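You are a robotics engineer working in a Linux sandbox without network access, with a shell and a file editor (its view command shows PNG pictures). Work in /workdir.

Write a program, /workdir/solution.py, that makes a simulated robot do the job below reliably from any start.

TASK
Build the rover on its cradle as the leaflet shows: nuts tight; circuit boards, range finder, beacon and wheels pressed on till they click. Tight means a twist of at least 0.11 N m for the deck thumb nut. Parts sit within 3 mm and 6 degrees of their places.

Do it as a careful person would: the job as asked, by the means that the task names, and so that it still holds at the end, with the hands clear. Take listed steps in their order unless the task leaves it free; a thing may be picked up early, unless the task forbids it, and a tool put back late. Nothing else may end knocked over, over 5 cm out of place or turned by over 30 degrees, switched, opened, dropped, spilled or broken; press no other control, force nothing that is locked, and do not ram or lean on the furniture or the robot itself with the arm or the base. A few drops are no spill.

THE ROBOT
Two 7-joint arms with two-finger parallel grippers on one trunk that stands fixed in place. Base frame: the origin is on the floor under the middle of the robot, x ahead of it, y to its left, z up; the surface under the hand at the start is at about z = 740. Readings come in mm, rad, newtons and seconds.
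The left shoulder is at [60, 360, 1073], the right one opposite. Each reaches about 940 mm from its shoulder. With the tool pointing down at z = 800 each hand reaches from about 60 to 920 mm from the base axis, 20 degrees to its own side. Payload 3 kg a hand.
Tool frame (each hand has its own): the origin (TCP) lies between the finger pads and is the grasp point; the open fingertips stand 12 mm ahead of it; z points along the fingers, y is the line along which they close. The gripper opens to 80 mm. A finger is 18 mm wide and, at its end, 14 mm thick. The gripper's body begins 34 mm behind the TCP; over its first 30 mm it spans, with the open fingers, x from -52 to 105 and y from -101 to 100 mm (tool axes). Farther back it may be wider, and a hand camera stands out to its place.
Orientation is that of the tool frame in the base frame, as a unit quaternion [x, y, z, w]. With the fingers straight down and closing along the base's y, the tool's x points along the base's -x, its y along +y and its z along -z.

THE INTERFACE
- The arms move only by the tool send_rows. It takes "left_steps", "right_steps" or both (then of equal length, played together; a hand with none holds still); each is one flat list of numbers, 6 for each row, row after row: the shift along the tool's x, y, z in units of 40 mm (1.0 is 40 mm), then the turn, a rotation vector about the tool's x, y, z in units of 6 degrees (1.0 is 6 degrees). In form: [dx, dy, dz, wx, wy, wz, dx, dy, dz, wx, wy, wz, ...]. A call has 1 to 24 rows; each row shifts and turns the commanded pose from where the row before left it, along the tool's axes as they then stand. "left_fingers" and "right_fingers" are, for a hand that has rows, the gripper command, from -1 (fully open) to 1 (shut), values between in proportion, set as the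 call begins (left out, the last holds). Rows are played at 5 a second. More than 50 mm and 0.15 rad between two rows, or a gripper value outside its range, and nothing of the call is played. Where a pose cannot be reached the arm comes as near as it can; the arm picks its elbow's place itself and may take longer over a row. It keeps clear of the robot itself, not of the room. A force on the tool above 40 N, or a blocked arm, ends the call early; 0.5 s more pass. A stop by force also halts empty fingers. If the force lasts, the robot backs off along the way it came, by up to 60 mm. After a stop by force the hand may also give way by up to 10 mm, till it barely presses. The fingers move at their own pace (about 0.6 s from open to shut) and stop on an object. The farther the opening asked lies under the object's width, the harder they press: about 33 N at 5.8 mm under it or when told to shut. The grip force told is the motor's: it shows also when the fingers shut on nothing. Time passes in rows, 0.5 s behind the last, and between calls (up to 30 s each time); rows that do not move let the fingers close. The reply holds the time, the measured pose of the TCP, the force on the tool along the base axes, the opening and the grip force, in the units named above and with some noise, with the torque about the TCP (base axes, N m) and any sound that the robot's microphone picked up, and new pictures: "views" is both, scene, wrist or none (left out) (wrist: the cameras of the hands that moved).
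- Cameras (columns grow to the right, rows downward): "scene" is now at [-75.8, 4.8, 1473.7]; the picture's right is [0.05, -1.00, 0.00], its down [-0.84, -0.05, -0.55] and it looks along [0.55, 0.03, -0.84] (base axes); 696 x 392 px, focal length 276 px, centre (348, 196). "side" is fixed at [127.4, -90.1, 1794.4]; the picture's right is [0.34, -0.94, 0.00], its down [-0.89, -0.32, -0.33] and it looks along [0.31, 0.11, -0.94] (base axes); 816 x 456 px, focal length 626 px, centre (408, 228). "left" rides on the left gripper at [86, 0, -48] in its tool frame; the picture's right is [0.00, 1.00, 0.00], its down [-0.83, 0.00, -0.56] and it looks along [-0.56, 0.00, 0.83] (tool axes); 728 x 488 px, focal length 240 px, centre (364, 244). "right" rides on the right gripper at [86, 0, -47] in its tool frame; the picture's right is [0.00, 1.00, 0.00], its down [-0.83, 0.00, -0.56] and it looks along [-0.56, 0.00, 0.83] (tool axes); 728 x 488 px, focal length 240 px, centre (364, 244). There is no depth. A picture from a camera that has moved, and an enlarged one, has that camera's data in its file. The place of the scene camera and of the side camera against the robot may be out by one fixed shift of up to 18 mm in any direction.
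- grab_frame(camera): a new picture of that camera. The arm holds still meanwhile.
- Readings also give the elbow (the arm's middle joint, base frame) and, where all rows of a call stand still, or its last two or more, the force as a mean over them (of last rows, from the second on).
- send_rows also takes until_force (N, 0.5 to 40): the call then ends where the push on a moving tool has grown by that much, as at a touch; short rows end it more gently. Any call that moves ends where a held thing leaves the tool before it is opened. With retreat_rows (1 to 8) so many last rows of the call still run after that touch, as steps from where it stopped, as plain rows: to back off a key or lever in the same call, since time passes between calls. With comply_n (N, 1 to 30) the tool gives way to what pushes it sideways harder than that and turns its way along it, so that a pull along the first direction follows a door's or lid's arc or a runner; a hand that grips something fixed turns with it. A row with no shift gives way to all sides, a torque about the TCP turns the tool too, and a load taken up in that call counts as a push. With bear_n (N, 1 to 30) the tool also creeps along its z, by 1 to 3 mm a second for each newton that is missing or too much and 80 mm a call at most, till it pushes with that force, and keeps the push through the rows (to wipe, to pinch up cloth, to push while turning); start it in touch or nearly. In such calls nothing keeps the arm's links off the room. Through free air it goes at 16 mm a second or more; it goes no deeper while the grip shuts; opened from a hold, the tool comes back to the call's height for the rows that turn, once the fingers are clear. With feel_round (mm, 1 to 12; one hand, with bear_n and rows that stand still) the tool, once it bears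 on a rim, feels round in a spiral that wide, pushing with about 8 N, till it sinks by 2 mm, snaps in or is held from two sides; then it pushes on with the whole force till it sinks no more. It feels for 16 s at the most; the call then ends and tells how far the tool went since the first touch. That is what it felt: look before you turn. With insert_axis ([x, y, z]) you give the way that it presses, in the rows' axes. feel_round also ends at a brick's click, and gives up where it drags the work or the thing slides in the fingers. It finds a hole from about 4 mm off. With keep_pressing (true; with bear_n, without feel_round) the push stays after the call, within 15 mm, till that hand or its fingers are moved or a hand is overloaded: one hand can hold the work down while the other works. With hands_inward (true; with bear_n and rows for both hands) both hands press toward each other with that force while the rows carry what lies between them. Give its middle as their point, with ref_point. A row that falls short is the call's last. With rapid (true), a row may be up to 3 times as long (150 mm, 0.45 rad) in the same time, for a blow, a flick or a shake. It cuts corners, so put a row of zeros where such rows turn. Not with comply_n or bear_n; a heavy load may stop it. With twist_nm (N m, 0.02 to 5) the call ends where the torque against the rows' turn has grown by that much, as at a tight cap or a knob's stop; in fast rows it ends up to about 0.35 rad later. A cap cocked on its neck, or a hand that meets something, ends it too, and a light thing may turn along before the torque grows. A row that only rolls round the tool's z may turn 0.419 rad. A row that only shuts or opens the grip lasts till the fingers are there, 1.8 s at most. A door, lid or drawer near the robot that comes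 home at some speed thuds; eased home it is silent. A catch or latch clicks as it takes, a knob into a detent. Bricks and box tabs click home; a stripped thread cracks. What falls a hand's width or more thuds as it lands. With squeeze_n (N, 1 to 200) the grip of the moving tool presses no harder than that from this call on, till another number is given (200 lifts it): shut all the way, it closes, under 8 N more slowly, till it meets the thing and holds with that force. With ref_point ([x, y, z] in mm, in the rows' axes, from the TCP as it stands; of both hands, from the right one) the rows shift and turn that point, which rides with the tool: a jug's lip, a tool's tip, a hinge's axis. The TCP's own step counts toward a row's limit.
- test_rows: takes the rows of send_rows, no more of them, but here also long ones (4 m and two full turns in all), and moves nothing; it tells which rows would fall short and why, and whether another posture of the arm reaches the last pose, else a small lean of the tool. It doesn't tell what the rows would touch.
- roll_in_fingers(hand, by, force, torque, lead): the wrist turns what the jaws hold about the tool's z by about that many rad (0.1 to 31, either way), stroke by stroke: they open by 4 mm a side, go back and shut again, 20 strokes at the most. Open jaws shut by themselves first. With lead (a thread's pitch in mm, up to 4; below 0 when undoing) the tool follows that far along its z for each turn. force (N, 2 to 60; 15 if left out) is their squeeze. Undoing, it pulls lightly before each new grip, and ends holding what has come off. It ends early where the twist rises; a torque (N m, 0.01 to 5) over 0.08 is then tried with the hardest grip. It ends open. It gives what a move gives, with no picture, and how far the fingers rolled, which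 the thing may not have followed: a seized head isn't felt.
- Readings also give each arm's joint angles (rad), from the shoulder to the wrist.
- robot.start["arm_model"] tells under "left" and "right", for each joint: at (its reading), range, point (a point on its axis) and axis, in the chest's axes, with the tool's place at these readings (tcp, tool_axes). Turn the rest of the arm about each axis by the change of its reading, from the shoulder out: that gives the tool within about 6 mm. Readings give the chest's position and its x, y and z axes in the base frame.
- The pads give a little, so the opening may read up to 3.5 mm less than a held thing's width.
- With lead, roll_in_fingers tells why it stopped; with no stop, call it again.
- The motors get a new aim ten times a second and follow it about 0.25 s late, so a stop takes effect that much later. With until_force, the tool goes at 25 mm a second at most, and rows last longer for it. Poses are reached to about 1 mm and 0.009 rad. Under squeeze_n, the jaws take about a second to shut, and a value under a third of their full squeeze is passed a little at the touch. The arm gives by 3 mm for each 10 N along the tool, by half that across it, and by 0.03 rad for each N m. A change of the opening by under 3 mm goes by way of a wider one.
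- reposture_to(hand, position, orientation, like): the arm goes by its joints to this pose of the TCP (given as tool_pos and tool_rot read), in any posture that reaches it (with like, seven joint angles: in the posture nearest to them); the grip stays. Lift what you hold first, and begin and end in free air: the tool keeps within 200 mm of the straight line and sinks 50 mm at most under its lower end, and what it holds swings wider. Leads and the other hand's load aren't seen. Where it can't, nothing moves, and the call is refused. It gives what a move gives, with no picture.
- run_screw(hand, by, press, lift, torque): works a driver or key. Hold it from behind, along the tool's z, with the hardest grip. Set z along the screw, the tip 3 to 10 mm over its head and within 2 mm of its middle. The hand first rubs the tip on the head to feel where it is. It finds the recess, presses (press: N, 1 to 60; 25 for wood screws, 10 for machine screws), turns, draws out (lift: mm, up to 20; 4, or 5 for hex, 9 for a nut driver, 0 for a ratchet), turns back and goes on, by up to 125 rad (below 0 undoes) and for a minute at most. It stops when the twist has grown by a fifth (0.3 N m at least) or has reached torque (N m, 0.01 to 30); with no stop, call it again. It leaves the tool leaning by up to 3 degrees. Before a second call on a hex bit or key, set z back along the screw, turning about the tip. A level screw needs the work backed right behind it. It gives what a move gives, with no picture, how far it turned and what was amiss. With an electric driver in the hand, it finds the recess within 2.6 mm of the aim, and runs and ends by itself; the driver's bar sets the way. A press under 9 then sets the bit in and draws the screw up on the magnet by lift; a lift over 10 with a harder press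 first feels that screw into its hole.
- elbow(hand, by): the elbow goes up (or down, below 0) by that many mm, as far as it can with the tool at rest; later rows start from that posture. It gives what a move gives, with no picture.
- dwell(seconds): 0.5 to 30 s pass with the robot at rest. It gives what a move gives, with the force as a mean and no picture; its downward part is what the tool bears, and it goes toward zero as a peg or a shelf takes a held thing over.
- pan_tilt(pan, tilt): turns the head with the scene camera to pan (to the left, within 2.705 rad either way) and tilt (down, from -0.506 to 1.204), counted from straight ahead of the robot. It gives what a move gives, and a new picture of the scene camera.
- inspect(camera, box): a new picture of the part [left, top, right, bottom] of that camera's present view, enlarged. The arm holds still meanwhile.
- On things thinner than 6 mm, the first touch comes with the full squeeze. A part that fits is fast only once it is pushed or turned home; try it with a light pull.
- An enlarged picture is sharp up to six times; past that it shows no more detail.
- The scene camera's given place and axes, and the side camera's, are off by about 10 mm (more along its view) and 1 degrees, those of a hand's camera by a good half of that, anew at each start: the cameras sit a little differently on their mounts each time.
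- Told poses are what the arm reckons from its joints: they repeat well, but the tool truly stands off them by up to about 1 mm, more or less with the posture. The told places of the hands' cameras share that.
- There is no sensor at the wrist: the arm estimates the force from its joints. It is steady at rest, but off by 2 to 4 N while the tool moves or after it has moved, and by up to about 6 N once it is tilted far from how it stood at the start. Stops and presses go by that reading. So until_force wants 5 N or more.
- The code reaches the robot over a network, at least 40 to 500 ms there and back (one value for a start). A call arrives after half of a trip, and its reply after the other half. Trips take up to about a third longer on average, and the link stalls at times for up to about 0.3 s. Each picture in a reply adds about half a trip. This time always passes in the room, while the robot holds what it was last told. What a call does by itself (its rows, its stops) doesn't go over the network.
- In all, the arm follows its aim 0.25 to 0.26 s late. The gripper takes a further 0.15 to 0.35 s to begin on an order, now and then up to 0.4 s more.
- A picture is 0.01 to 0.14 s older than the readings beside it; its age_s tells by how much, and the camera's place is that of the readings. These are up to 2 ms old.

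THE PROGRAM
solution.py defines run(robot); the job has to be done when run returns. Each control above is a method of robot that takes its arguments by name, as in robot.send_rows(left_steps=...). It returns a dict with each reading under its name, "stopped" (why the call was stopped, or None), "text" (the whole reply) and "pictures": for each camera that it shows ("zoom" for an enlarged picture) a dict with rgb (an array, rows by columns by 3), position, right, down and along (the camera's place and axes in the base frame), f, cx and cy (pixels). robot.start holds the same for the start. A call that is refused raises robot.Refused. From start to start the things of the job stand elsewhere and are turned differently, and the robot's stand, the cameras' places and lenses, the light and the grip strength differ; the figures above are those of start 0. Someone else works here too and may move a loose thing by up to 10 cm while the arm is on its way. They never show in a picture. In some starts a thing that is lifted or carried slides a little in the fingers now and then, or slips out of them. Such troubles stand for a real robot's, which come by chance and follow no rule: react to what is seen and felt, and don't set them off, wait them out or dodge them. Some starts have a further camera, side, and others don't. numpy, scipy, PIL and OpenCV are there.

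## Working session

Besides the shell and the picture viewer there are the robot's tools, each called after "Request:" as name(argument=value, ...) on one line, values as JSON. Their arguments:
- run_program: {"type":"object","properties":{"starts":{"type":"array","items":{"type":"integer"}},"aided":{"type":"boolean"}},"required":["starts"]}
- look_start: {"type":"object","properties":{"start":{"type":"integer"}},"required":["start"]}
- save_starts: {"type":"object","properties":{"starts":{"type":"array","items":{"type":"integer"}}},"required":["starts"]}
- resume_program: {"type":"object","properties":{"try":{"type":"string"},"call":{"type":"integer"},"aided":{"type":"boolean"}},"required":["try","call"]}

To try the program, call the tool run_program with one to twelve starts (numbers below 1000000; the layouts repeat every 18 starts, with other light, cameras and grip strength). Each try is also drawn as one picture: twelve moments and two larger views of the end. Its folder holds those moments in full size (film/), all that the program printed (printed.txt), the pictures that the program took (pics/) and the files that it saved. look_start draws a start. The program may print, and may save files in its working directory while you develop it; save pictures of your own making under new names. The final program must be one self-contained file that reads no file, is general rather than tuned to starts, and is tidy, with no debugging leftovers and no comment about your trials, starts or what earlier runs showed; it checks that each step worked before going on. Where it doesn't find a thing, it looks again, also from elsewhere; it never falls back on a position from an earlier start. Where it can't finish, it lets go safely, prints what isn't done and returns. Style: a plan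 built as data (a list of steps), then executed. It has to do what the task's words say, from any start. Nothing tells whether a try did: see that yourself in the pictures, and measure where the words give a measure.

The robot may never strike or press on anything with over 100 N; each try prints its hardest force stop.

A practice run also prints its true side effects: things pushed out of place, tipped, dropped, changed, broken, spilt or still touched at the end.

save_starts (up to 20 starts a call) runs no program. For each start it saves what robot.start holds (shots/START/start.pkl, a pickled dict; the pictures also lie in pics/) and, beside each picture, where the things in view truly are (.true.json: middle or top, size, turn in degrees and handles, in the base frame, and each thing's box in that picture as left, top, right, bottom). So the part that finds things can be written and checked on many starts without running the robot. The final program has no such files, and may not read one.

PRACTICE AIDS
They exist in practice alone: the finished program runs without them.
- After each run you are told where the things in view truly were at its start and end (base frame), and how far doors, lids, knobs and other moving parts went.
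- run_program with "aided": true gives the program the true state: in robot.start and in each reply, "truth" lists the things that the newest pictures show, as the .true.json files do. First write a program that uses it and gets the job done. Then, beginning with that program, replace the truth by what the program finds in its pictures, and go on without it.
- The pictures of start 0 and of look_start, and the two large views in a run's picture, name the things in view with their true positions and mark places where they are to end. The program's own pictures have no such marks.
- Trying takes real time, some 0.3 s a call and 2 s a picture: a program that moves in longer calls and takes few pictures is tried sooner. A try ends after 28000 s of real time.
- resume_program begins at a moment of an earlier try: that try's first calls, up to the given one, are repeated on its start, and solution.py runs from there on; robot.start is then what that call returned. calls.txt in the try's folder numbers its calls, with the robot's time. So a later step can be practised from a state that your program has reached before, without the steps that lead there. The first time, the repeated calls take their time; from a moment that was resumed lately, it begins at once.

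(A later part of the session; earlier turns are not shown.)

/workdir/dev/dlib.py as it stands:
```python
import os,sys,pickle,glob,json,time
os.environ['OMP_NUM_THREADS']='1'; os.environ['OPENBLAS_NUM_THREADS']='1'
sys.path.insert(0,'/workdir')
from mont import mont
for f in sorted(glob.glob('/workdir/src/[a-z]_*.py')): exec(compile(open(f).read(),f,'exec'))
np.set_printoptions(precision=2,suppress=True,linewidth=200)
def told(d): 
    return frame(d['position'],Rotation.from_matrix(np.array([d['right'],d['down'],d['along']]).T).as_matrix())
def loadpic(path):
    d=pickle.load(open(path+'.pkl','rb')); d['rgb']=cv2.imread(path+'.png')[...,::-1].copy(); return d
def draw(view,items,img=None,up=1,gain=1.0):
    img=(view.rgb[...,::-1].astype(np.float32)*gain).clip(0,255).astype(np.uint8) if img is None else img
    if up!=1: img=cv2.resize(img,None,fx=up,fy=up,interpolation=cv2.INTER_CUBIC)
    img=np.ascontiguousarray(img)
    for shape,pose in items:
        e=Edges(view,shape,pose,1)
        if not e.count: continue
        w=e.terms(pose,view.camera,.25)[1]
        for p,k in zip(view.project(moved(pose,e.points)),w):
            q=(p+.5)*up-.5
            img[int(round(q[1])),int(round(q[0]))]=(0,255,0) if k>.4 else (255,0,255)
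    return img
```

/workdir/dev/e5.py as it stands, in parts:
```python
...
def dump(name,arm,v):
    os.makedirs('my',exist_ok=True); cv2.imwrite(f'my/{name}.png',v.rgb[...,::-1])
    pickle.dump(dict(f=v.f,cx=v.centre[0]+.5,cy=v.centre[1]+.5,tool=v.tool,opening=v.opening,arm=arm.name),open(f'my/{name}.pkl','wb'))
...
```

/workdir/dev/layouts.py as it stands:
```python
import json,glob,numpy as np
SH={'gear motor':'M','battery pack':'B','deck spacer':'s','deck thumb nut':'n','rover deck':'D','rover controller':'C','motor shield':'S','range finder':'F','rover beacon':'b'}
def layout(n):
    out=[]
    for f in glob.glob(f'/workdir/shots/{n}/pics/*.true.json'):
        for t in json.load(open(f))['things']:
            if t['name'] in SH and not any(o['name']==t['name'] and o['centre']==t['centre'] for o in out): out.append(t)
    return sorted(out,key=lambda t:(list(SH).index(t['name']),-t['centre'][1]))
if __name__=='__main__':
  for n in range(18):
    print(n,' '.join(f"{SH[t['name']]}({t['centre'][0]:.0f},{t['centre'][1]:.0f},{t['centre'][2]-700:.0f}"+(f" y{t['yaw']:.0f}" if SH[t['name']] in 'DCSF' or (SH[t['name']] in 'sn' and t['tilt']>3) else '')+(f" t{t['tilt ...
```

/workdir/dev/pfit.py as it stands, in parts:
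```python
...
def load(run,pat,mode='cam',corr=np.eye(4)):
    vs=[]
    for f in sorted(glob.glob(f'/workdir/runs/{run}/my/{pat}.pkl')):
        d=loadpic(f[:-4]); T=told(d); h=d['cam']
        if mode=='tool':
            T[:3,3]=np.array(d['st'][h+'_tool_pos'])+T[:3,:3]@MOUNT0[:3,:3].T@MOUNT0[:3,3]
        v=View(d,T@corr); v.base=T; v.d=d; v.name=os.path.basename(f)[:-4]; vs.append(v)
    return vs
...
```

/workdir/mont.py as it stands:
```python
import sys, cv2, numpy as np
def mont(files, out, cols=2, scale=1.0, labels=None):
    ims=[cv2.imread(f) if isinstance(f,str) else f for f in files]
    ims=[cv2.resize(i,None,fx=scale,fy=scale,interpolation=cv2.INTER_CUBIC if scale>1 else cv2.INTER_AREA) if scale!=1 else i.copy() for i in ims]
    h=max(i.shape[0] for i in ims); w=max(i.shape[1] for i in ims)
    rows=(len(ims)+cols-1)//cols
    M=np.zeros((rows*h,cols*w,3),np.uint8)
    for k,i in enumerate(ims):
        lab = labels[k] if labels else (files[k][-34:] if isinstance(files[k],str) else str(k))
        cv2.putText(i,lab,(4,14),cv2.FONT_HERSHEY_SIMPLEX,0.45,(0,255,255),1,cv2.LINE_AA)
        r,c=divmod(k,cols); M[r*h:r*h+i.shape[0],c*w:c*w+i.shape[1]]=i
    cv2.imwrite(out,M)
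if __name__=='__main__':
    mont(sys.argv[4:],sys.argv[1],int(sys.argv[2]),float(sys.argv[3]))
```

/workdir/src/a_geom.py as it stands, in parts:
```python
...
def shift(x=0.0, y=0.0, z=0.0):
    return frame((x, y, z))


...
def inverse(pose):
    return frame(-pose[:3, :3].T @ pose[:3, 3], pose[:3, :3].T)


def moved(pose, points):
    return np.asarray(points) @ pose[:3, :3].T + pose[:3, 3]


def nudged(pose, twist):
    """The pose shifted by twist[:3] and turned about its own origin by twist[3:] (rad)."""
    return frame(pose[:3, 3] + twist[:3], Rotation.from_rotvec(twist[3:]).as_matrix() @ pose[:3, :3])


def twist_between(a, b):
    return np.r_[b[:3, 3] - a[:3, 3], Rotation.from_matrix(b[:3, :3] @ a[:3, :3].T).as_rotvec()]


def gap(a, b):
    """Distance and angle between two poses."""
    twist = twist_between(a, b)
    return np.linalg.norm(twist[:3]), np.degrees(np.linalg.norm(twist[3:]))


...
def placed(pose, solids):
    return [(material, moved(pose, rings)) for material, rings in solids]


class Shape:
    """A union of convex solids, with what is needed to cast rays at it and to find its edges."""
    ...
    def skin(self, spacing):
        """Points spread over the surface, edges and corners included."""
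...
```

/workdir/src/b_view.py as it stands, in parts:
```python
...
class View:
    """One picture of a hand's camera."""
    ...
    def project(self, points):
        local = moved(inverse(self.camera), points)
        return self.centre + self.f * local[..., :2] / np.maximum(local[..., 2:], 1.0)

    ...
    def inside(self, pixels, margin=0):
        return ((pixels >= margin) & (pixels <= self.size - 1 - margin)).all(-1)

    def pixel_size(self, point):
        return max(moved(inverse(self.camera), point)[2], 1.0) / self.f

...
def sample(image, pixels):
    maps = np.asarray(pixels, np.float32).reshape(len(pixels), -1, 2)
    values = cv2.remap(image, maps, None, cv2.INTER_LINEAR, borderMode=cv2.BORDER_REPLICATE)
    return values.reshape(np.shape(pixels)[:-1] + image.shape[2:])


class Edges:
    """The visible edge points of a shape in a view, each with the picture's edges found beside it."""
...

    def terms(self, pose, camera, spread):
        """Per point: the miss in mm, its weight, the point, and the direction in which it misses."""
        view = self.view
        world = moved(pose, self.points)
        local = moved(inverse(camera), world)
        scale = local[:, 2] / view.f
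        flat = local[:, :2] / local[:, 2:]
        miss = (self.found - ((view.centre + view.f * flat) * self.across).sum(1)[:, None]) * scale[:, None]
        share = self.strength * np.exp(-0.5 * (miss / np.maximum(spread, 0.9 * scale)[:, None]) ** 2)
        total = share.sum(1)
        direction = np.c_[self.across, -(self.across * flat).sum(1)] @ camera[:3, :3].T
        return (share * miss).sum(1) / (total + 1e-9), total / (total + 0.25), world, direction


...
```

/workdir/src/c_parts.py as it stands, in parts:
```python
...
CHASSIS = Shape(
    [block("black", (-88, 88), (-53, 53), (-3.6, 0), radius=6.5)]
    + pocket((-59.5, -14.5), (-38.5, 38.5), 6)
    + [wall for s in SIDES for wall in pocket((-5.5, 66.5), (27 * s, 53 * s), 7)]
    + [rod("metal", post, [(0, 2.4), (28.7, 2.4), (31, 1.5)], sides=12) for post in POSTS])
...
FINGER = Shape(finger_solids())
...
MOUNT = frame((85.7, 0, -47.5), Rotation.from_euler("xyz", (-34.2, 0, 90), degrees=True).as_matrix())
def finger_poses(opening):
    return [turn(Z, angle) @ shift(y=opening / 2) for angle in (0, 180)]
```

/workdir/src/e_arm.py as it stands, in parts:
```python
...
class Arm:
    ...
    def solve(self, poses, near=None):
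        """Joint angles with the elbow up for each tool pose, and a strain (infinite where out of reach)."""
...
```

View /workdir/v/a.png

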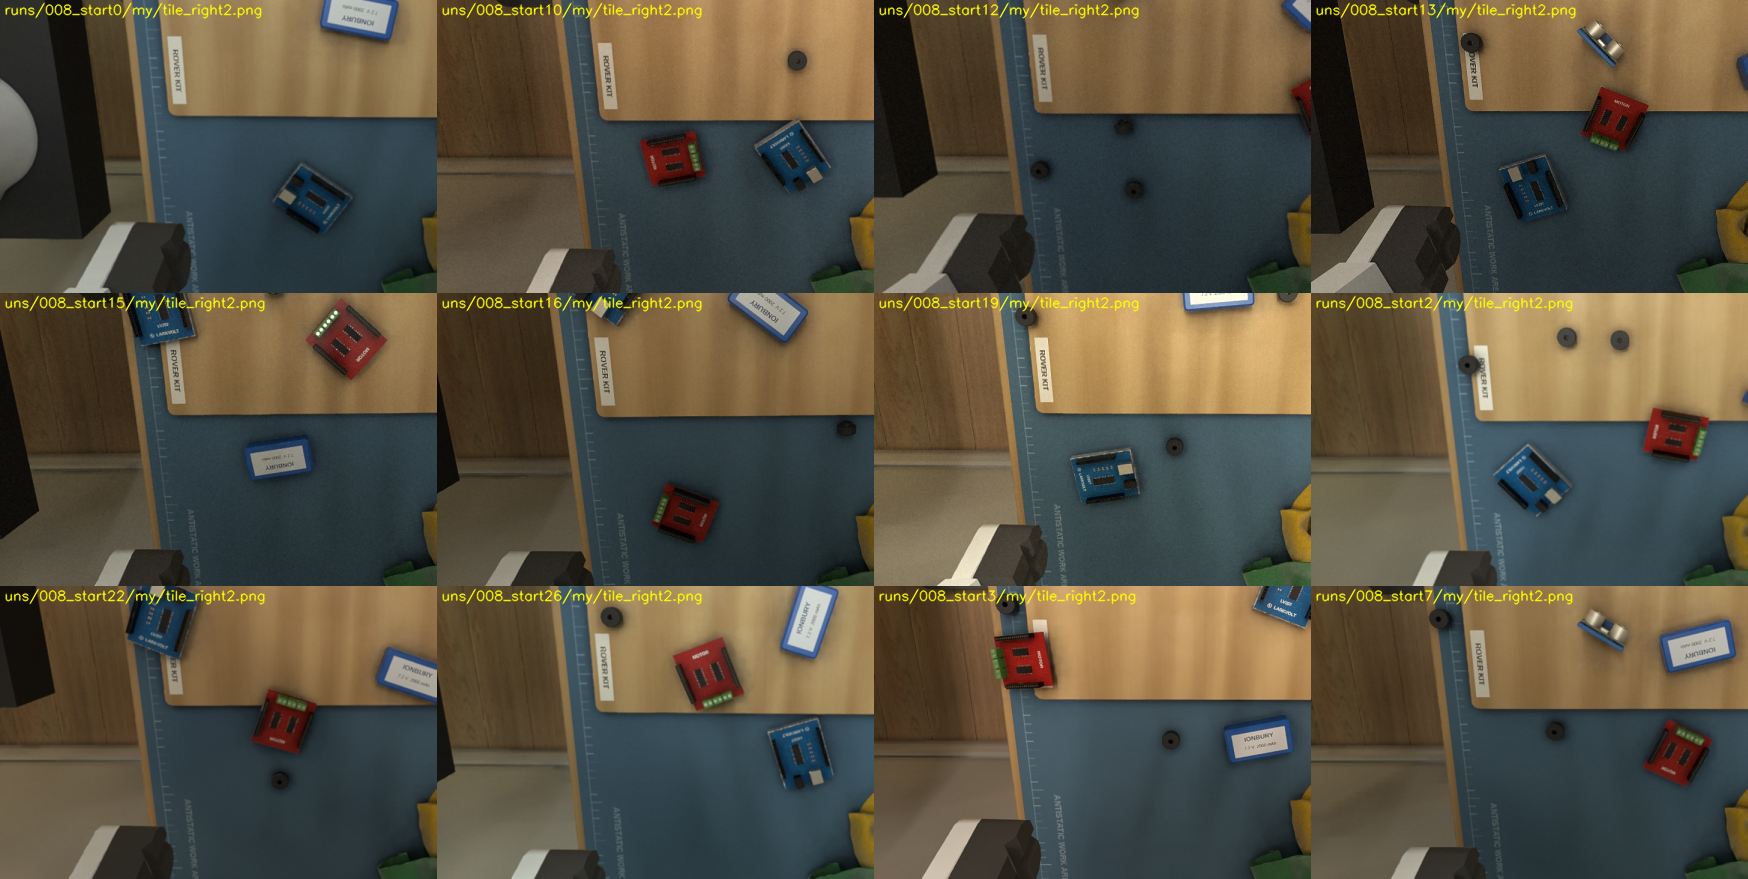

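View /workdir/v/b.png

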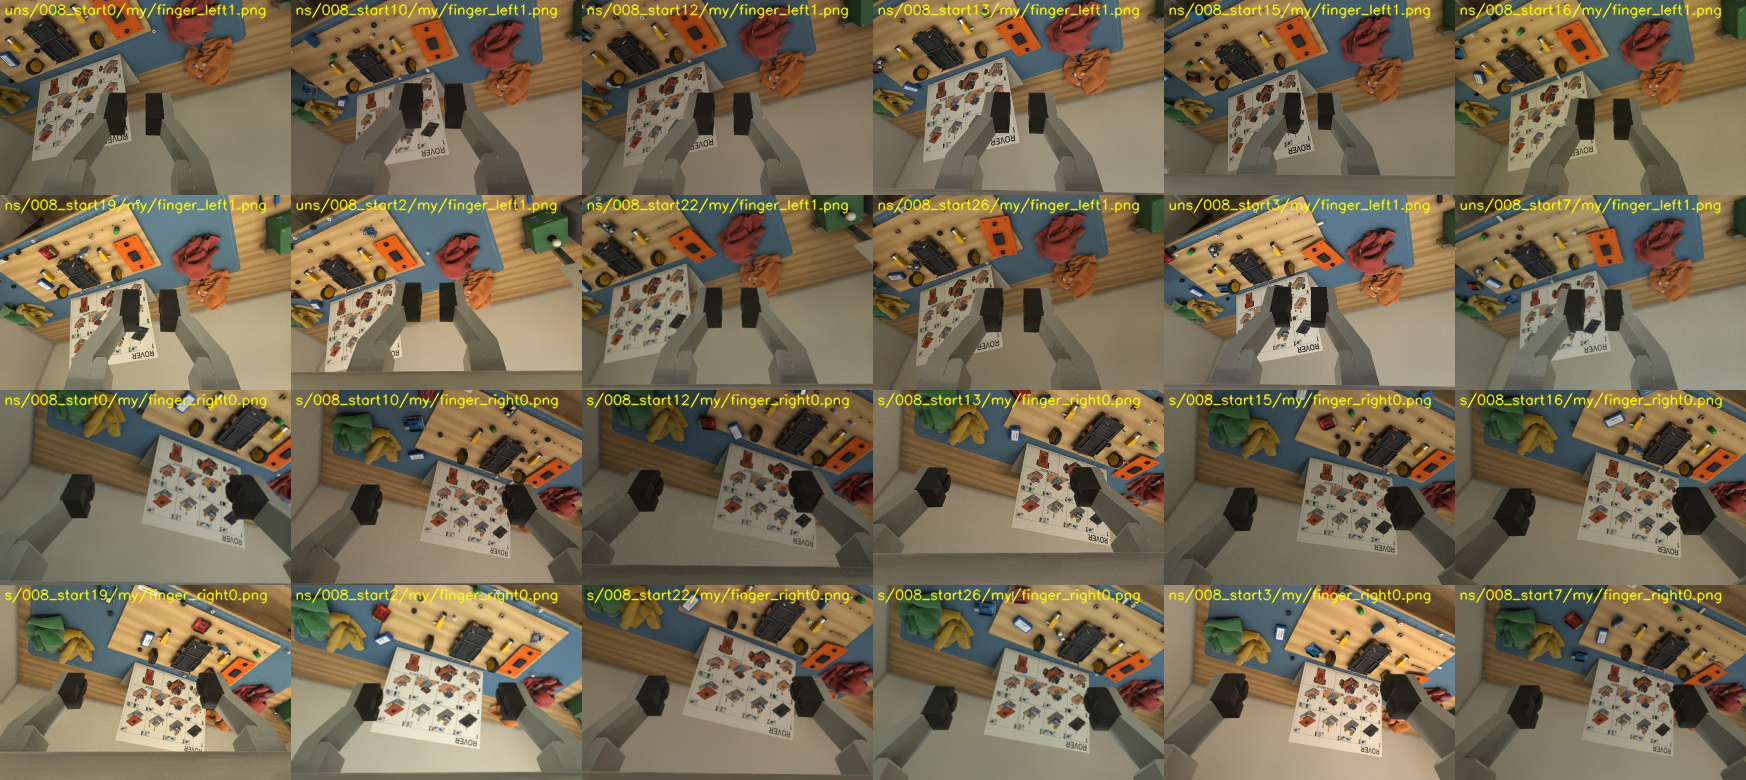

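```bash
cd /workdir; cat dev/pfit.py; sed -n 1,60p dev/m_parts.py; python3 -c "
import json;d=json.load(open('shots/2/pics/000_right.true.json'));print(d.keys());print(json.dumps(d['things'][:3]))"; ls shots/2/pics
```

```text
exec(open('/workdir/dev/dlib.py').read())
MOUNT0=frame((85.7,0,-47.5),Rotation.from_euler('xyz',(-34.2,0,90),degrees=True).as_matrix())
def edge_param(shape,pts):
    A=shape.ends[:,0]; D=shape.ends[:,1]-A; L=(D*D).sum(1)+1e-12
    t=(((pts[:,None]-A)*D).sum(2)/L).clip(0,1); d=np.linalg.norm(A+t[...,None]*D-pts[:,None],axis=2); i=d.argmin(1)
    return i,t[np.arange(len(pts)),i]
def on_edges(shape,i,t): return shape.ends[i,0]+t[:,None]*(shape.ends[i,1]-shape.ends[i,0])
def pfit(model,P,free,groups,sched=((3,1.5),(2,.8),(1,.4),(.6,.2),(.5,.15)),fit_mount=False,wobble=(.3,.001),tilt=1,pprior=2.):
    """groups: dict(views=[View with .base], pose=T, corr=4x4)"""
    P=dict(P); P0=dict(P); nf=len(free)
    for g in groups:
        g.setdefault('corr',np.eye(4)); g['pose0']=g['pose'].copy()
        for v in g['views']: v.w=np.zeros(6); v.sup=0
    off=nf
    for g in groups:
        g['o']=off; off+=12
        for v in g['views']: v.o=off; off+=6
    for reach,spread in sched:
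        S=Shape(model(P)); Sd=[Shape(model({**P,k:P[k]+.01})) for k in free]
        for g in groups:
            for v in g['views']:
                v.camera=nudged(v.base@g['corr'],v.w); v.e=Edges(v,S,g['pose'],reach)
                if v.e.count:
                    i,t=edge_param(S,v.e.points); b=on_edges(S,i,t); v.dp=np.stack([(on_edges(s,i,t)-b)/.01 for s in Sd],2) if nf else np.zeros((len(b),3,0))
        for it in range(6):
            H=np.zeros((off,off)); B=np.zeros(off)
            for j,k in enumerate(free): H[j,j]+=1/pprior**2; B[j]+=(P0[k]-P[k])/pprior**2
            for g in groups:
                o=g['o']; H[o:o+6,o:o+6]+=np.diag(1/np.array([50,50,50,tilt,tilt,1])**2)*(1e12 if g.get('fixed') else 1); tw=twist_between(g['pose'],g['pose0']); B[o+3:o+5]+=tw[3:5]/tilt**2*(not g.get('fixed'))
                if g.get('zfix'): H[o+2,o+2]+=1e4; B[o+2]+=1e4*tw[2]
                H[o+6:o+12,o+6:o+12]+=np.diag(1/np.array([10]*3+[.03]*3)**2)*(1 if fit_mount else 1e12); B[o+6:o+12]-=twist_between(np.eye(4),g['corr'])/np.array([10]*3+[.03]*3)**2*fit_mount
                for v in g['views']:
                    pr=1/np.array([wobble[0]]*3+[wobble[1]]*3)**2; H[v.o:v.o+6,v.o:v.o+6]+=np.diag(pr); B[v.o:v.o+6]-=pr*v.w
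                    if not v.e.count: continue
                    v.camera=nudged(v.base@g['corr'],v.w)
                    m,w,pts,d=v.e.terms(g['pose'],v.camera,spread)
                    Jc=-lever(pts,d,v.camera[:3,3]); R=v.camera[:3,:3]
                    J=np.c_[np.einsum('ni,nik->nk',d@g['pose'][:3,:3],v.dp),lever(pts,d,g['pose'][:3,3]),Jc[:,:3]@R,Jc[:,3:]@R,Jc]
                    ix=np.r_[np.arange(nf),o+np.arange(12),v.o+np.arange(6)]; w=w/(.3**2)
                    H[np.ix_(ix,ix)]+=J.T@(J*w[:,None]); B[ix]+=J.T@(w*m)
                    v.sup=(w*.09).mean(); v.rms=np.sqrt((w*m*m).sum()/w.sum())
            x=np.linalg.solve(H,B)
            for j,k in enumerate(free): P[k]+=x[j]
            for g in groups:
                o=g['o']; g['pose']=nudged(g['pose'],x[o:o+6]); g['corr']=g['corr']@nudged(np.eye(4),x[o+6:o+12])
                for v in g['views']:
                    v.w=v.w+x[v.o:v.o+6]
                    if v.e.count: v.e.points=v.e.points+v.dp@x[:nf]
    C=np.sqrt(np.diag(np.linalg.inv(H)))
    if nf: print(' '.join(f'{k}={P[k]:.2f}'+(f'(±{C[j]:.1f})' if C[j]>.1 else '') for j,k in enumerate(free)))
    for g in groups:
        for v in g['views']: v.camera=nudged(v.base@g['corr'],v.w)
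    return P
def load(run,pat,mode='cam',corr=np.eye(4)):
    vs=[]
    for f in sorted(glob.glob(f'/workdir/runs/{run}/my/{pat}.pkl')):
        d=loadpic(f[:-4]); T=told(d); h=d['cam']
        if mode=='tool':
            T[:3,3]=np.array(d['st'][h+'_tool_pos'])+T[:3,:3]@MOUNT0[:3,:3].T@MOUNT0[:3,3]
        v=View(d,T@corr); v.base=T; v.d=d; v.name=os.path.basename(f)[:-4]; vs.append(v)
    return vs
def pstr(T): return f"{T[:3,3]} {Rotation.from_matrix(T[:3,:3]).as_euler('xyz',degrees=True)}"
exec(open('/workdir/dev/pfit.py').read())
corr=pickle.load(open('/workdir/dev/corr.pkl','rb'))
def ortho(v,T,z,size,res=8,gain=1.5):
    """rectified picture of the plane z of frame T: x to the right, y up; with 5 mm grid"""
    n=int(size*res); u=(np.arange(n)-n/2+.5)/res
    pts=np.stack([*np.meshgrid(u,-u),np.full((n,n),z)],-1)
    img=(sample(v.rgb,v.project(moved(T,pts)))[...,::-1]*gain).clip(0,255).astype(np.uint8).copy()
    for k in np.arange(-100,101,5):
        if abs(k)>size/2: continue
        for j in np.arange(-100,101,5):
            if abs(j)>size/2: continue
            cv2.circle(img,(int(n/2+k*res),int(n/2-j*res)),2 if k%10==0 and j%10==0 else 1,(0,0,255) if k==0 or j==0 else (0,255,0),-1)
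    return img
def ring(material,c,ri,ro,z0,z1,n=12,ch=0,axis=2,ph=0):
    t=np.arange(n+1)*2*np.pi/n+ph; u=np.c_[np.cos(t),np.sin(t)]; out=[]
    for k in range(n):
        lv=[(ri,z0),(ri,z1)] if not ch else [(ri,z0),(ri,z1-ch[1]),(ri+ch[0],z1)]
        out.append(loft(material,[(np.add(c,[ro*u[k],ro*u[k+1],r*u[k+1],r*u[k]]),z) for r,z in lv],axis))
    return out
def flat_rod(material,x,r,w,zc):
    t=np.arcsin(min(w/r,.99)); a=np.r_[np.linspace(np.pi/2-t,np.pi/2+t,9),np.linspace(-np.pi/2-t,-np.pi/2+t,9)]
    o=np.c_[r*np.cos(a),zc+r*np.sin(a)]
    return loft(material,[(o,x[0]),(o,x[1])],0)
def motor(P):
    return [block('yellow',(P['g0'],P['g1']),(-P['w'],P['w']),(-P['h'],P['h']),radius=P['b'],bevel=P['b']*.9),
      flat_rod('yellow',(P['c1'],P['g0']+.5),P['cr'],P['cw'],0),flat_rod('metal',(P['k1'],P['c1']),P['kr'],P['kw'],0),flat_rod('black',(P['e'],P['k1']),P['kr'],P['kw'],0),
      rod('white',(0,P['sx']),[(P['w'],P['s0']),(P['sy'],P['s0'])],axis=1,sides=16),rod('white',(0,P['sx']),[(P['sy'],P['s1']),(P['se']-.8,P['s1']),(P['se'],P['s1']-.7)],axis=1,sides=16)]
PM=dict(g0=-4.5,g1=32.5,w=9.5,h=11,b=.8,c1=-12.5,cr=10.5,cw=8.2,k1=-28,kr=10,kw=7.7,e=-32.5,sx=21,s0=3.5,sy=15,s1=2.7,se=23.5)
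def deck(P):
    s=[block('orange',(-P['L'],P['L']),(-P['W'],P['W']),(-P['T'],0),radius=P['r'])]
    o=lambda i:np.array([(P['bx1']-i,P['by']-i),(P['bx0']+i,P['by']-i),(P['bx0']+i,i-P['by']),(P['bx1']-i,i-P['by'])])
    s.append(loft('black',[(o(0),0),(o(0),P['bh']-P['bc1']),(o(P['bc0']),P['bh'])],2))
    s+=ring('black',(P['rx'],0),P['ri'],P['ro'],0,P['rh'],16)
    s+=ring('black',(P['qx'],0),P['qi']*2**.5,P['qo']*2**.5,0,P['qh'],4,ph=np.pi/4)
    s+=[rod('black',(j*P['px'],k*P['py']),[(-.1,P['pr']),(0.02,P['pr'])],sides=16) for j in(-1,1) for k in(-1,1)]
    return s
PD=dict(L=88,W=53,T=3,r=6.5,bx0=-24,bx1=24,by=18,bh=10,bc0=1,bc1=1,rx=66,ri=4.5,ro=8,rh=8,qx=-67,qi=4.5,qo=8,qh=8,px=76,py=40,pr=3)
def controller(P):
    s=[block('metal',(-P['L'],P['L']),(-P['W'],P['W']),(0,P['T']),radius=.6),block('blue',(-P['l'],P['l']),(-P['w'],P['w']),(P['T'],P['t']))]
    s+=[block('black',(P['h0'],P['h1']),(k*P['hy0'],k*P['hy1']),(P['t'],P['hh'])) for k in(-1,1)]
    s+=[block('metal',(P['u0'],P['u1']),(P['uy0'],P['uy1']),(P['t'],P['uh'])),block('black',(P['j0'],P['j1']),(P['jy0'],P['jy1']),(P['t'],P['jh'])),block('black',(P['c0'],P['c1']),(P['cy0'],P['cy1']),(P['t'],P['ch']))]
    return s
PC=dict(L=35,W=28,T=7.5,l=34,w=27,t=9,h0=-28,h1=16,hy0=22,hy1=26,hh=18,u0=19,u1=35,uy0=3,uy1=15,uh=17,j0=21,j1=35,jy0=-17,jy1=-8,jh=16,c0=-16,c1=7,cy0=-8,cy1=0,ch=12)
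def battery(P):
    return [block('blue',(-P['W'],P['W']),(-P['L'],P['L']),(0,P['H']),radius=P['r'],bevel=P['b']),block('white',(P['x0'],P['x1']),(-P['y'],P['y']),(P['H']-.1,P['H']+.05))]
PB=dict(W=19,L=35,H=19,r=2.6,b=1.5,x0=-12,x1=12,y=28)
def show(model,P,G,out='a',gain=1.5,sel=slice(0,6),cols=2):
    S=Shape(model(P)); mont([draw(v,[(S,g['pose'])],gain=gain) for g in G for v in g['views']][sel],f'/workdir/v/{out}.png',cols)
    for g in G: print(pstr(g['pose']),np.array([v.sup for v in g['views']]))
SCH=((3,1.5),(2,.8),(1.5,.5),(1,.3),(.6,.15),(.5,.1))
def pocket(x,y,h,t,c):
    (x0,x1),(y0,y1)=sorted(x),sorted(y); out=[]
    def ring(i): return np.array([(x0+i,y0+i),(x1-i,y0+i),(x1-i,y1-i),(x0+i,y1-i)])
    for k in range(4):
        n=(k+1)%4
        out.append(loft('black',[([ring(0)[k],ring(0)[n],ring(i)[n],ring(i)[k]],z) for i,z in((t,0),(t,h-c[1]),(t-c[0],h))],2))
    return out
def chassis(P):
    s=[block('black',(-88,88),(-53,53),(-3.6,0),radius=6.5,bevel=.4)]
    s+=pocket((-59.5,-14.5),(-38.5,38.5),6,3,(1.1,2.5))
dict_keys(['time_s', 'things'])
[{"name": "gear motor", "centre": [581.0, 6.0, 759.0], "size": [22.0, 65.0, 33.0], "yaw": 78.0, "tilt": 90, "foot_top_z": [748.0, 770.0], "box": [605, 219, 646, 257]}, {"name": "gear motor", "centre": [582.0, -305.0, 759.0], "size": [22.0, 65.0, 33.0], "yaw": 102.0, "tilt": 90, "foot_top_z": [748.0, 770.0], "box": [433, 219, 459, 258]}, {"name": "battery pack", "centre": [757.0, -468.0, 756.0], "size": [70.0, 38.0, 19.0], "yaw": 146.0, "tilt": 10, "foot_top_z": [740.0, 773.0], "box": [336, 295, 368, 322]}]
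000_left.json
000_left.png
000_left.true.json
000_right.json
000_right.png
000_right.true.json
000_scene.json
000_scene.png
000_scene.true.json
000_side.json
000_side.png
000_side.true.json
```

```bash
cd /workdir; python3 - <<'E'
s=open('src/b_view.py').read()
s=s[:s.index("    def terms(self")]+'''    def terms(self, pose, spread):
        """Per point: the miss in mm, its weight, and how a twist of the pose lessens the miss."""
        view = self.view
        world = moved(pose, self.points)
        local = moved(inverse(view.camera), world)
        scale = local[:, 2] / view.f
        flat = local[:, :2] / local[:, 2:]
        miss = (self.found - ((view.centre + view.f * flat) * self.across).sum(1)[:, None]) * scale[:, None]
        share = self.strength * np.exp(-0.5 * (miss / np.maximum(spread, 0.9 * scale)[:, None]) ** 2)
        total = share.sum(1)
        direction = np.c_[self.across, -(self.across * flat).sum(1)] @ view.camera[:3, :3].T
        return ((share * miss).sum(1) / (total + 1e-9), total / (total + 0.25),
                np.c_[direction, np.cross(world - pose[:3, 3], direction)])


def doubt(across, up, tilt, yaw):
    """The covariance of a pose that is known to within so many mm and degrees."""
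    return np.diag(np.r_[across, across, up, np.radians([tilt, tilt, yaw])] ** 2)


def fit(sights, pose, covariance, reach, expected=None):
    """Draws the pose to where the shapes' edges are in the views; sights lists (view, shape).

    Gives the pose, its covariance, and the share of the edges that the pictures bear out.
    """
    expected, prior = pose if expected is None else expected, np.linalg.inv(covariance)
    information, weights = prior, [np.zeros(1)]
    for stage in range(int(np.ceil(np.log2(max(reach / 0.6, 1)))) + 1):
        span = reach / 2 ** stage
        seen = [edges for edges in (Edges(view, shape, pose, span) for view, shape in sights) if edges.count > 5]
        for spread in (0.6, 0.5, 0.4, 0.3, 0.25) if seen else ():
            information, pull, weights = prior.copy(), prior @ twist_between(pose, expected), []
            for edges in seen:
                miss, weight, slopes = edges.terms(pose, spread * span)
                weights.append(weight)
                noise = 0.05 + 0.5 * edges.view.pixel_size(pose[:3, 3])
                weighted = slopes.T * weight / (noise ** 2 * (1 + edges.count / 60))
                information += weighted @ slopes
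                pull += weighted @ miss
            pose = nudged(pose, np.linalg.solve(information, pull))
    return pose, np.linalg.inv(information), np.concatenate(weights).mean()


def calibrate(views):
    """The camera's true mount, from pictures of the fingers at different openings with the arm at rest."""
    grid = np.arange(-18, 19, 2.0)
    offsets = np.array(list(itertools.product(grid, grid, grid)))
    pad = Shape(FINGER.solids[:1]).skin(4.0)
    greys, score = [cv2.GaussianBlur(view.tones.mean(2), (0, 0), 2) for view in views], 0
    for view, grey in zip(views, greys):
        view.hiders = []
        points = np.vstack([moved(pose, pad) for pose in finger_poses(view.opening)])
        darker = np.max(greys, axis=0) - grey
        score = score + sample(darker.clip(0, 0.5) - grey, view.project(moved(view.tool, points + offsets[:, None]))).mean(1)
    sights = [(view, Shape([solid for pose in finger_poses(view.opening) for solid in placed(pose, FINGER.solids)]))
              for view in views]
    tool = views[0].tool
    pose, _, support = fit(sights, tool @ shift(*offsets[score.argmax()]), doubt(8, 8, 1.5, 1.5), 4.0)
    return inverse(pose) @ views[0].camera, support
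'''
open('src/b_view.py','w').write(s)
s=open('dev/dlib.py').read()
s=s.replace("e.terms(pose,view.camera,.25)","e.terms(pose,.25)")
s+='''
def pstr(T): return f"{T[:3,3]} {Rotation.from_matrix(T[:3,:3]).as_euler('xyz',degrees=True)}"
def loadview(path,mount=MOUNT,**k):
    d=loadpic(path); v=View(d,d['tool'],mount,d['opening'],**k); v.name=path; return v
RUNS=sorted(glob.glob('/workdir/runs/008_*'),key=lambda p:int(p.split('start')[-1]))
exec(open('/workdir/dev/layouts.py').read().split("if __name__")[0])
'''
open('dev/dlib.py','w').write(s)
E
cat > dev/t.py <<'E'
exec(open('/workdir/dev/dlib.py').read())
M={};ims=[]
for r in RUNS:
    for a in('left','right'):
        vs=[loadview(f'{r}/my/finger_{a}{i}') for i in(0,1)]
        t=time.time(); m,s=calibrate(vs); t=time.time()-t; M[r,a]=m
        tw=twist_between(MOUNT,m); print(r[-7:],a,tw[:3],np.degrees(tw[3:]),round(s,2),round(t,2),[v.opening for v in vs],gap(vs[0].tool,vs[1].tool))
        v=loadview(f'{r}/my/finger_{a}1',m); v.hiders=[]
        ims.append(draw(v,[(FINGER,v.tool@p) for p in finger_poses(v.opening)])[180:,200:530])
pickle.dump(M,open('dev/mounts.pkl','wb'))
mont(ims,'v/a.png',6)
E
python3 dev/t.py
```

```text
_start0 left [0.06 5.9  1.54] [ 0.13  0.   -0.01] 0.63 0.31 [80.0, 11.8] (np.float64(0.0), np.float64(0.0))
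_start0 right [-7.78 -8.38  1.5 ] [0.44 0.1  0.06] 0.6 0.22 [80.0, 12.1] (np.float64(0.0), np.float64(0.0023625061068827426))
_start2 left [ 2.41  3.61 -5.18] [-0.31  0.49 -0.06] 0.61 0.22 [80.0, 11.5] (np.float64(0.10000000000002274), np.float64(0.002371414173830092))
_start2 right [11.84 -1.91 -3.99] [-0.14  0.31  0.18] 0.61 0.21 [80.0, 11.8] (np.float64(0.0), np.float64(0.004003856561628324))
_start3 left [ 3.25  5.77 -0.6 ] [ 0.46 -0.39 -0.02] 0.65 0.23 [80.1, 12.2] (np.float64(0.0), np.float64(0.0038669327790421364))
_start3 right [-6.05 -2.45  3.99] [ 0.34 -0.33  0.  ] 0.65 0.22 [80.1, 12.2] (np.float64(0.0999999999999659), np.float64(0.003962476797712841))
_start7 left [2.65 3.11 1.35] [-0.02 -0.29 -0.31] 0.6 0.22 [80.0, 12.4] (np.float64(0.0), np.float64(0.0023689039433759055))
_start7 right [ 2.37 -4.05  5.4 ] [-0.32 -0.38 -0.07] 0.62 0.23 [80.0, 12.0] (np.float64(0.0), np.float64(0.0))
start10 left [-9.42  1.96  2.83] [ 0.26 -0.23 -0.  ] 0.61 0.28 [80.0, 12.5] (np.float64(0.0), np.float64(0.0))
start10 right [ 5.   -4.39  0.17] [-0.17 -0.47 -0.24] 0.63 0.23 [80.0, 12.1] (np.float64(0.0), np.float64(0.0))
start12 left [-0.    2.15  0.78] [ 0.01  0.33 -0.07] 0.63 0.24 [79.9, 11.8] (np.float64(0.0), np.float64(0.00533494368223174))
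start12 right [-6.19  2.01 -2.37] [ 0.49 -0.08  0.21] 0.57 0.24 [79.9, 12.2] (np.float64(0.0), np.float64(0.004014134594473031))
start13 left [ 2.87  0.24 -0.87] [ 0.76  0.04 -0.02] 0.63 0.23 [80.0, 11.7] (np.float64(0.0), np.float64(0.002671417003044495))
start13 right [-3.67  5.05 -6.05] [-0.22 -0.44 -0.09] 0.57 0.23 [80.0, 12.1] (np.float64(0.0), np.float64(0.006163948981442522))
start15 left [10.78  1.41 -8.18] [0.41 0.74 0.37] 0.6 0.23 [80.0, 12.0] (np.float64(0.0), np.float64(0.003460864314333874))
start15 right [ 1.08 -5.93  4.64] [ 0.04 -0.43  0.64] 0.64 0.24 [80.0, 12.0] (np.float64(0.0), np.float64(0.0028648152524215157))
start16 left [ 6.06 -0.63  0.87] [0.44 0.23 0.6 ] 0.62 0.24 [80.1, 11.8] (np.float64(0.0), np.float64(0.0024697844615200297))
start16 right [-5.63 -0.76  8.15] [-0.01  0.31  0.7 ] 0.62 0.24 [80.1, 12.0] (np.float64(0.0), np.float64(0.00394409023131689))
start19 left [ 0.94 -2.48  2.14] [ 0.01 -0.1  -0.1 ] 0.63 0.24 [80.0, 11.9] (np.float64(0.0), np.float64(0.42891410770823385))
start19 right [ 9.36  2.92 -9.17] [-0.03 -0.13  0.09] 0.55 0.24 [80.0, 12.5] (np.float64(0.0999999999999659), np.float64(0.005713141506778183))
start22 left [ 3.77 -1.93 -1.48] [-0.04  0.08  0.41] 0.61 0.24 [80.0, 12.0] (np.float64(0.09999999999990905), np.float64(0.0))
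start22 right [ 2.02  0.1  -1.05] [ 0.58 -0.16  0.39] 0.63 0.25 [80.0, 11.5] (np.float64(0.0), np.float64(0.0026853965149648247))
start26 left [-2.31  2.96  3.35] [ 0.09  0.08 -0.27] 0.63 0.25 [80.1, 12.1] (np.float64(0.0), np.float64(0.002934614263931286))
start26 right [ 2.74 -2.46  4.02] [-0.02  0.72 -0.65] 0.61 0.25 [80.1, 12.1] (np.float64(0.0), np.float64(0.0))
```

View /workdir/v/a.png

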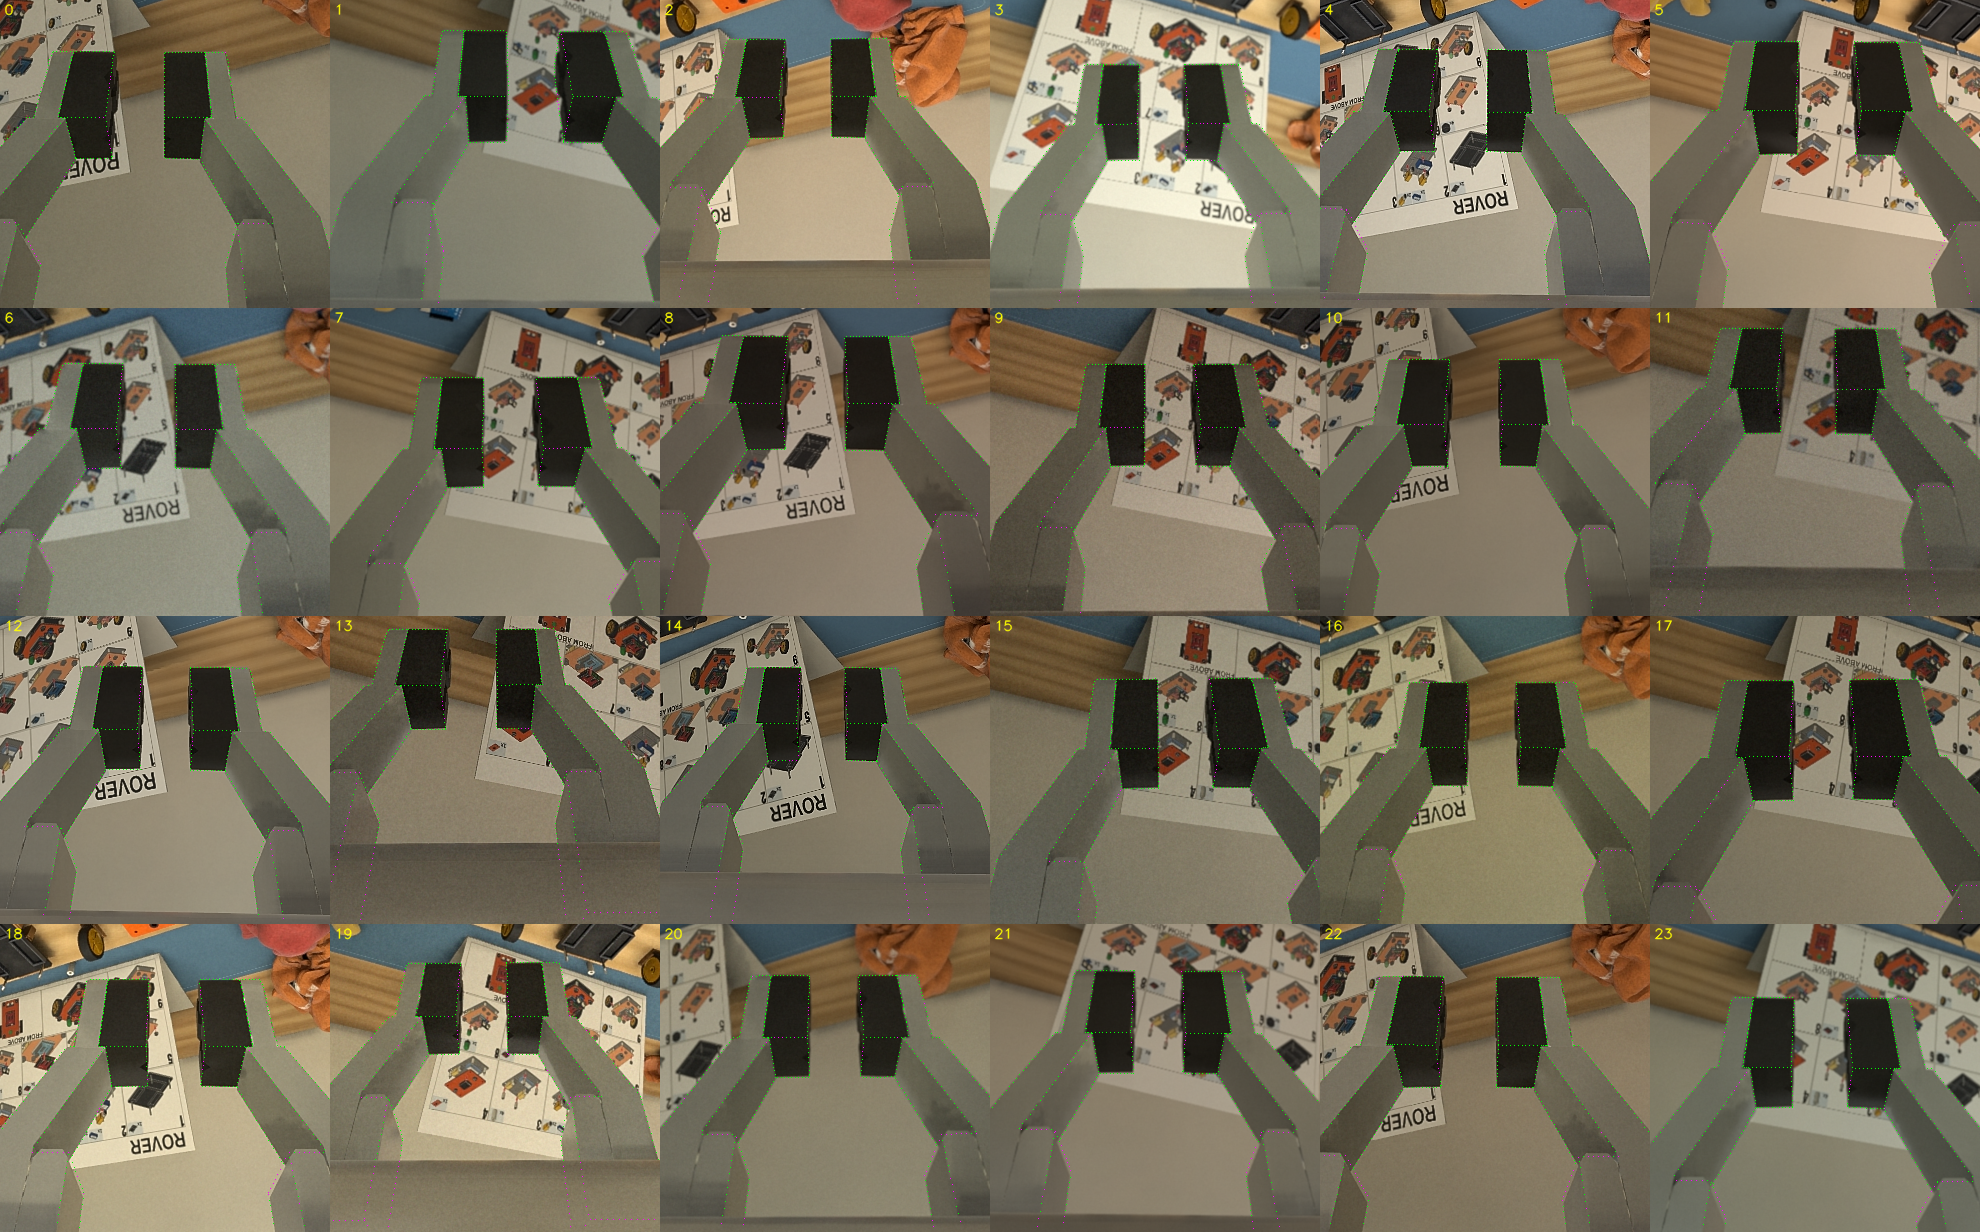

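```bash
cd /workdir; python3 - <<'E'
s=open('src/b_view.py').read()
s=s.replace("""        view.hiders = []
        points = np.vstack""","""        view.hiders, view.camera = [], inverse(view.tool) @ view.camera
        points = np.vstack""").replace("view.project(moved(view.tool, points + offsets[:, None]))","view.project(points + offsets[:, None])").replace("""    tool = views[0].tool
    pose, _, support = fit(sights, tool @ shift(""","""    pose, _, support = fit(sights, shift(""")
open('src/b_view.py','w').write(s)
E
python3 dev/t.py | tail -8 | head -2
cat > dev/t.py <<'E'
exec(open('/workdir/dev/dlib.py').read())
M=pickle.load(open('dev/mounts.pkl','rb')); ims=[]
for r in RUNS:
    L=layout(int(r.split('start')[-1])%18); m=[t['centre'] for t in L if t['name']=='gear motor']; c=np.array([round((m[0][0]+49)/10)*10,round((m[0][1]+m[1][1])/20)*10,776])
    for a in('left','right'):
        v=loadview(f'{r}/my/chassis_{a}',M[r,a])
        p,C,s=fit([(v,CHASSIS)],shift(*c),doubt(10,10,1,2),8)
        p2,C2,s2=fit([(v,CHASSIS)],shift(*c),doubt(10,.01,.01,2),8)
        print(r[-7:],a[0],pstr(inverse(shift(*c))@p),round(s,2),np.sqrt(np.diag(C))[:3],'|',pstr(inverse(shift(*c))@p2),round(s2,2))
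E
python3 dev/t.py
```

```text
start16 left [ 6.06 -0.63  0.87] [0.44 0.23 0.6 ] 0.62 0.17 [80.1, 11.8] (np.float64(0.0), np.float64(0.0024697844615200297))
start16 right [-5.63 -0.76  8.15] [-0.01  0.31  0.7 ] 0.62 0.19 [80.1, 12.0] (np.float64(0.0), np.float64(0.00394409023131689))
_start0 l [ 0.56  0.01 -1.56] [ 0.29 -0.1   0.29] 0.67 [0.09 0.2  0.41] | [ 0.38  0.65 -0.  ] [-0.    0.    0.26] 0.66
_start0 r [-0.55  1.22 -0.96] [ 0.19 -0.11 -0.05] 0.68 [0.11 0.21 0.42] | [-0.74  0.65 -0.  ] [ 0.  0. -0.] 0.67
_start2 l [-0.49 -0.8  -0.83] [ 0.   -0.22  0.14] 0.7 [0.09 0.19 0.4 ] | [-0.62 -0.4  -0.  ] [-0.   -0.    0.05] 0.69
_start2 r [ 0.17  0.93 -1.09] [ 0.31 -0.17 -0.26] 0.69 [0.07 0.18 0.4 ] | [ 0.06  0.32 -0.  ] [ 0.   -0.   -0.21] 0.69
_start3 l [-0.57 -1.35 -1.11] [ 0.14 -0.35  0.19] 0.7 [0.09 0.19 0.41] | [-0.77 -0.87 -0.  ] [0.   0.   0.04] 0.69
_start3 r [ 0.55  1.83 -0.5 ] [ 0.06 -0.06 -0.02] 0.71 [0.11 0.2  0.41] | [ 0.47  1.55 -0.  ] [0.   0.   0.01] 0.71
_start7 l [-0.67 -0.12 -1.34] [ 0.17 -0.28 -0.16] 0.65 [0.09 0.2  0.41] | [-0.84  0.46 -0.  ] [-0.   -0.   -0.27] 0.64
_start7 r [ 0.58  0.38 -1.35] [-0.04 -0.14 -0.16] 0.7 [0.09 0.19 0.4 ] | [ 0.41 -0.25 -0.  ] [ 0.    0.   -0.12] 0.69
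start10 l [ 0.07 -0.46 -1.33] [ 0.12 -0.23  0.16] 0.68 [0.11 0.21 0.41] | [-0.16  0.18 -0.  ] [-0.    0.    0.06] 0.68
start10 r [ 0.25  0.77 -1.71] [-0.06 -0.18 -0.02] 0.7 [0.09 0.19 0.41] | [ 0.07 -0.01 -0.  ] [0.   0.   0.03] 0.69
start12 l [-0.27 -1.22 -0.32] [ 0.09 -0.08  0.28] 0.67 [0.09 0.19 0.4 ] | [-0.31 -1.1  -0.  ] [ 0.   -0.    0.24] 0.66
start12 r [-0.46 -0.05 -2.21] [-0.22  0.05 -0.07] 0.67 [0.1  0.21 0.43] | [-0.61 -1.07 -0.  ] [ 0.    0.   -0.13] 0.65
start13 l [-0.26  0.24 -2.32] [ 0.25 -0.15  0.2 ] 0.7 [0.08 0.18 0.39] | [-0.44  1.25 -0.  ] [-0.    0.    0.17] 0.67
start13 r [-0.24  1.38 -1.11] [-0.24  0.21 -0.04] 0.71 [0.1  0.2  0.41] | [-0.2   0.93 -0.  ] [-0.    0.   -0.17] 0.71
start15 l [-0.34 -0.55 -0.55] [ 0.14 -0.36  0.27] 0.71 [0.07 0.18 0.38] | [-0.42 -0.36 -0.  ] [ 0.   -0.    0.12] 0.71
start15 r [ 0.34  0.66 -1.88] [-0.13 -0.03 -0.17] 0.7 [0.1  0.2  0.41] | [ 0.15 -0.21 -0.  ] [ 0.    0.   -0.19] 0.68
start16 l [-0.25 -0.6  -0.3 ] [ 0.   -0.31  0.36] 0.68 [0.08 0.19 0.38] | [-0.33 -0.46 -0.  ] [-0.   -0.    0.22] 0.67
start16 r [ 0.24  0.31 -1.09] [-0.2   0.23 -0.  ] 0.7 [0.1  0.19 0.39] | [ 0.24 -0.17 -0.  ] [ 0.    0.   -0.13] 0.69
start19 l [-0.07 -0.47 -1.5 ] [0.36 0.07 0.07] 0.71 [0.09 0.19 0.39] | [-0.12  0.13 -0.  ] [0.   0.   0.14] 0.7
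start19 r [-0.12  0.88 -0.83] [ 0.04 -0.15 -0.07] 0.71 [0.08 0.18 0.41] | [-0.16  0.48 -0.  ] [ 0.   -0.   -0.04] 0.71
start22 l [-0.16 -0.89 -1.06] [ 0.   -0.3   0.33] 0.65 [0.08 0.19 0.39] | [-0.3  -0.38 -0.  ] [-0.   -0.    0.21] 0.64
start22 r [0.35 1.64 0.08] [ 0.25 -0.13 -0.16] 0.68 [0.09 0.19 0.41] | [ 0.33  1.58 -0.  ] [ 0.    0.   -0.09] 0.68
start26 l [-1.38 -0.62 -1.82] [0.28 0.02 0.1 ] 0.68 [0.09 0.19 0.4 ] | [-1.51  0.18 -0.  ] [-0.    0.    0.12] 0.67
start26 r [ 1.32  1.54 -0.05] [ 0.22 -0.23 -0.3 ] 0.69 [0.08 0.19 0.39] | [ 1.26  1.42 -0.  ] [ 0.  -0.  -0.2] 0.69
```

```bash
cd /workdir; cat >> dev/dlib.py <<'E'
def truth_chassis(r):
    L=layout(int(r.split('start')[-1])%18); m=[t['centre'] for t in L if t['name']=='gear motor']
    return shift(round((m[0][0]+49)/10)*10,round((m[0][1]+m[1][1])/20)*10,775.8)
def mounts(): return pickle.load(open('/workdir/dev/mounts.pkl','rb'))
E
cat > dev/t.py <<'E'
exec(open('/workdir/dev/dlib.py').read())
M=mounts(); res=2.4
xs=np.arange(200,-260,-1/res); ys=np.arange(380,-380,-1/res)
P=np.stack([*np.meshgrid(xs,ys,indexing='ij'),np.full((len(xs),len(ys)),-28.)],-1); st=[]
for r in RUNS:
    img=np.zeros(P.shape,np.uint8)
    for a in('left','right'):
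        for i in(3,2,1,0):
            v=loadview(f'{r}/my/tile_{a}{i}',M[r,a]); px=v.project(moved(truth_chassis(r),P)); ok=v.inside(px)&((P[...,1]>-0)==(a=='left'))
            s=sample(v.rgb,px).astype(np.float32); w=ok&(np.abs(P[...,1])<330)&(P[...,0]>-190)&(P[...,0]<120)
            s*=np.array([200,160,110])/np.median(s[w],0); img[ok]=s[ok].clip(0,255)
    st.append(img)
m=np.median(np.array(st),0).astype(np.uint8)[...,::-1].copy()
for x in range(-250,200,50):
    for y in range(-350,351,50):
        p=(int((380-y)*res),int((200-x)*res)); cv2.drawMarker(m,p,(0,0,255),0,7)
        if y%100==0 and x%100==0: cv2.putText(m,f'{x},{y}',(p[0]+3,p[1]-3),0,.4,(0,0,255))
cv2.imwrite('v/a.png',m)
E
python3 dev/t.py
```

```text
(no output)
```

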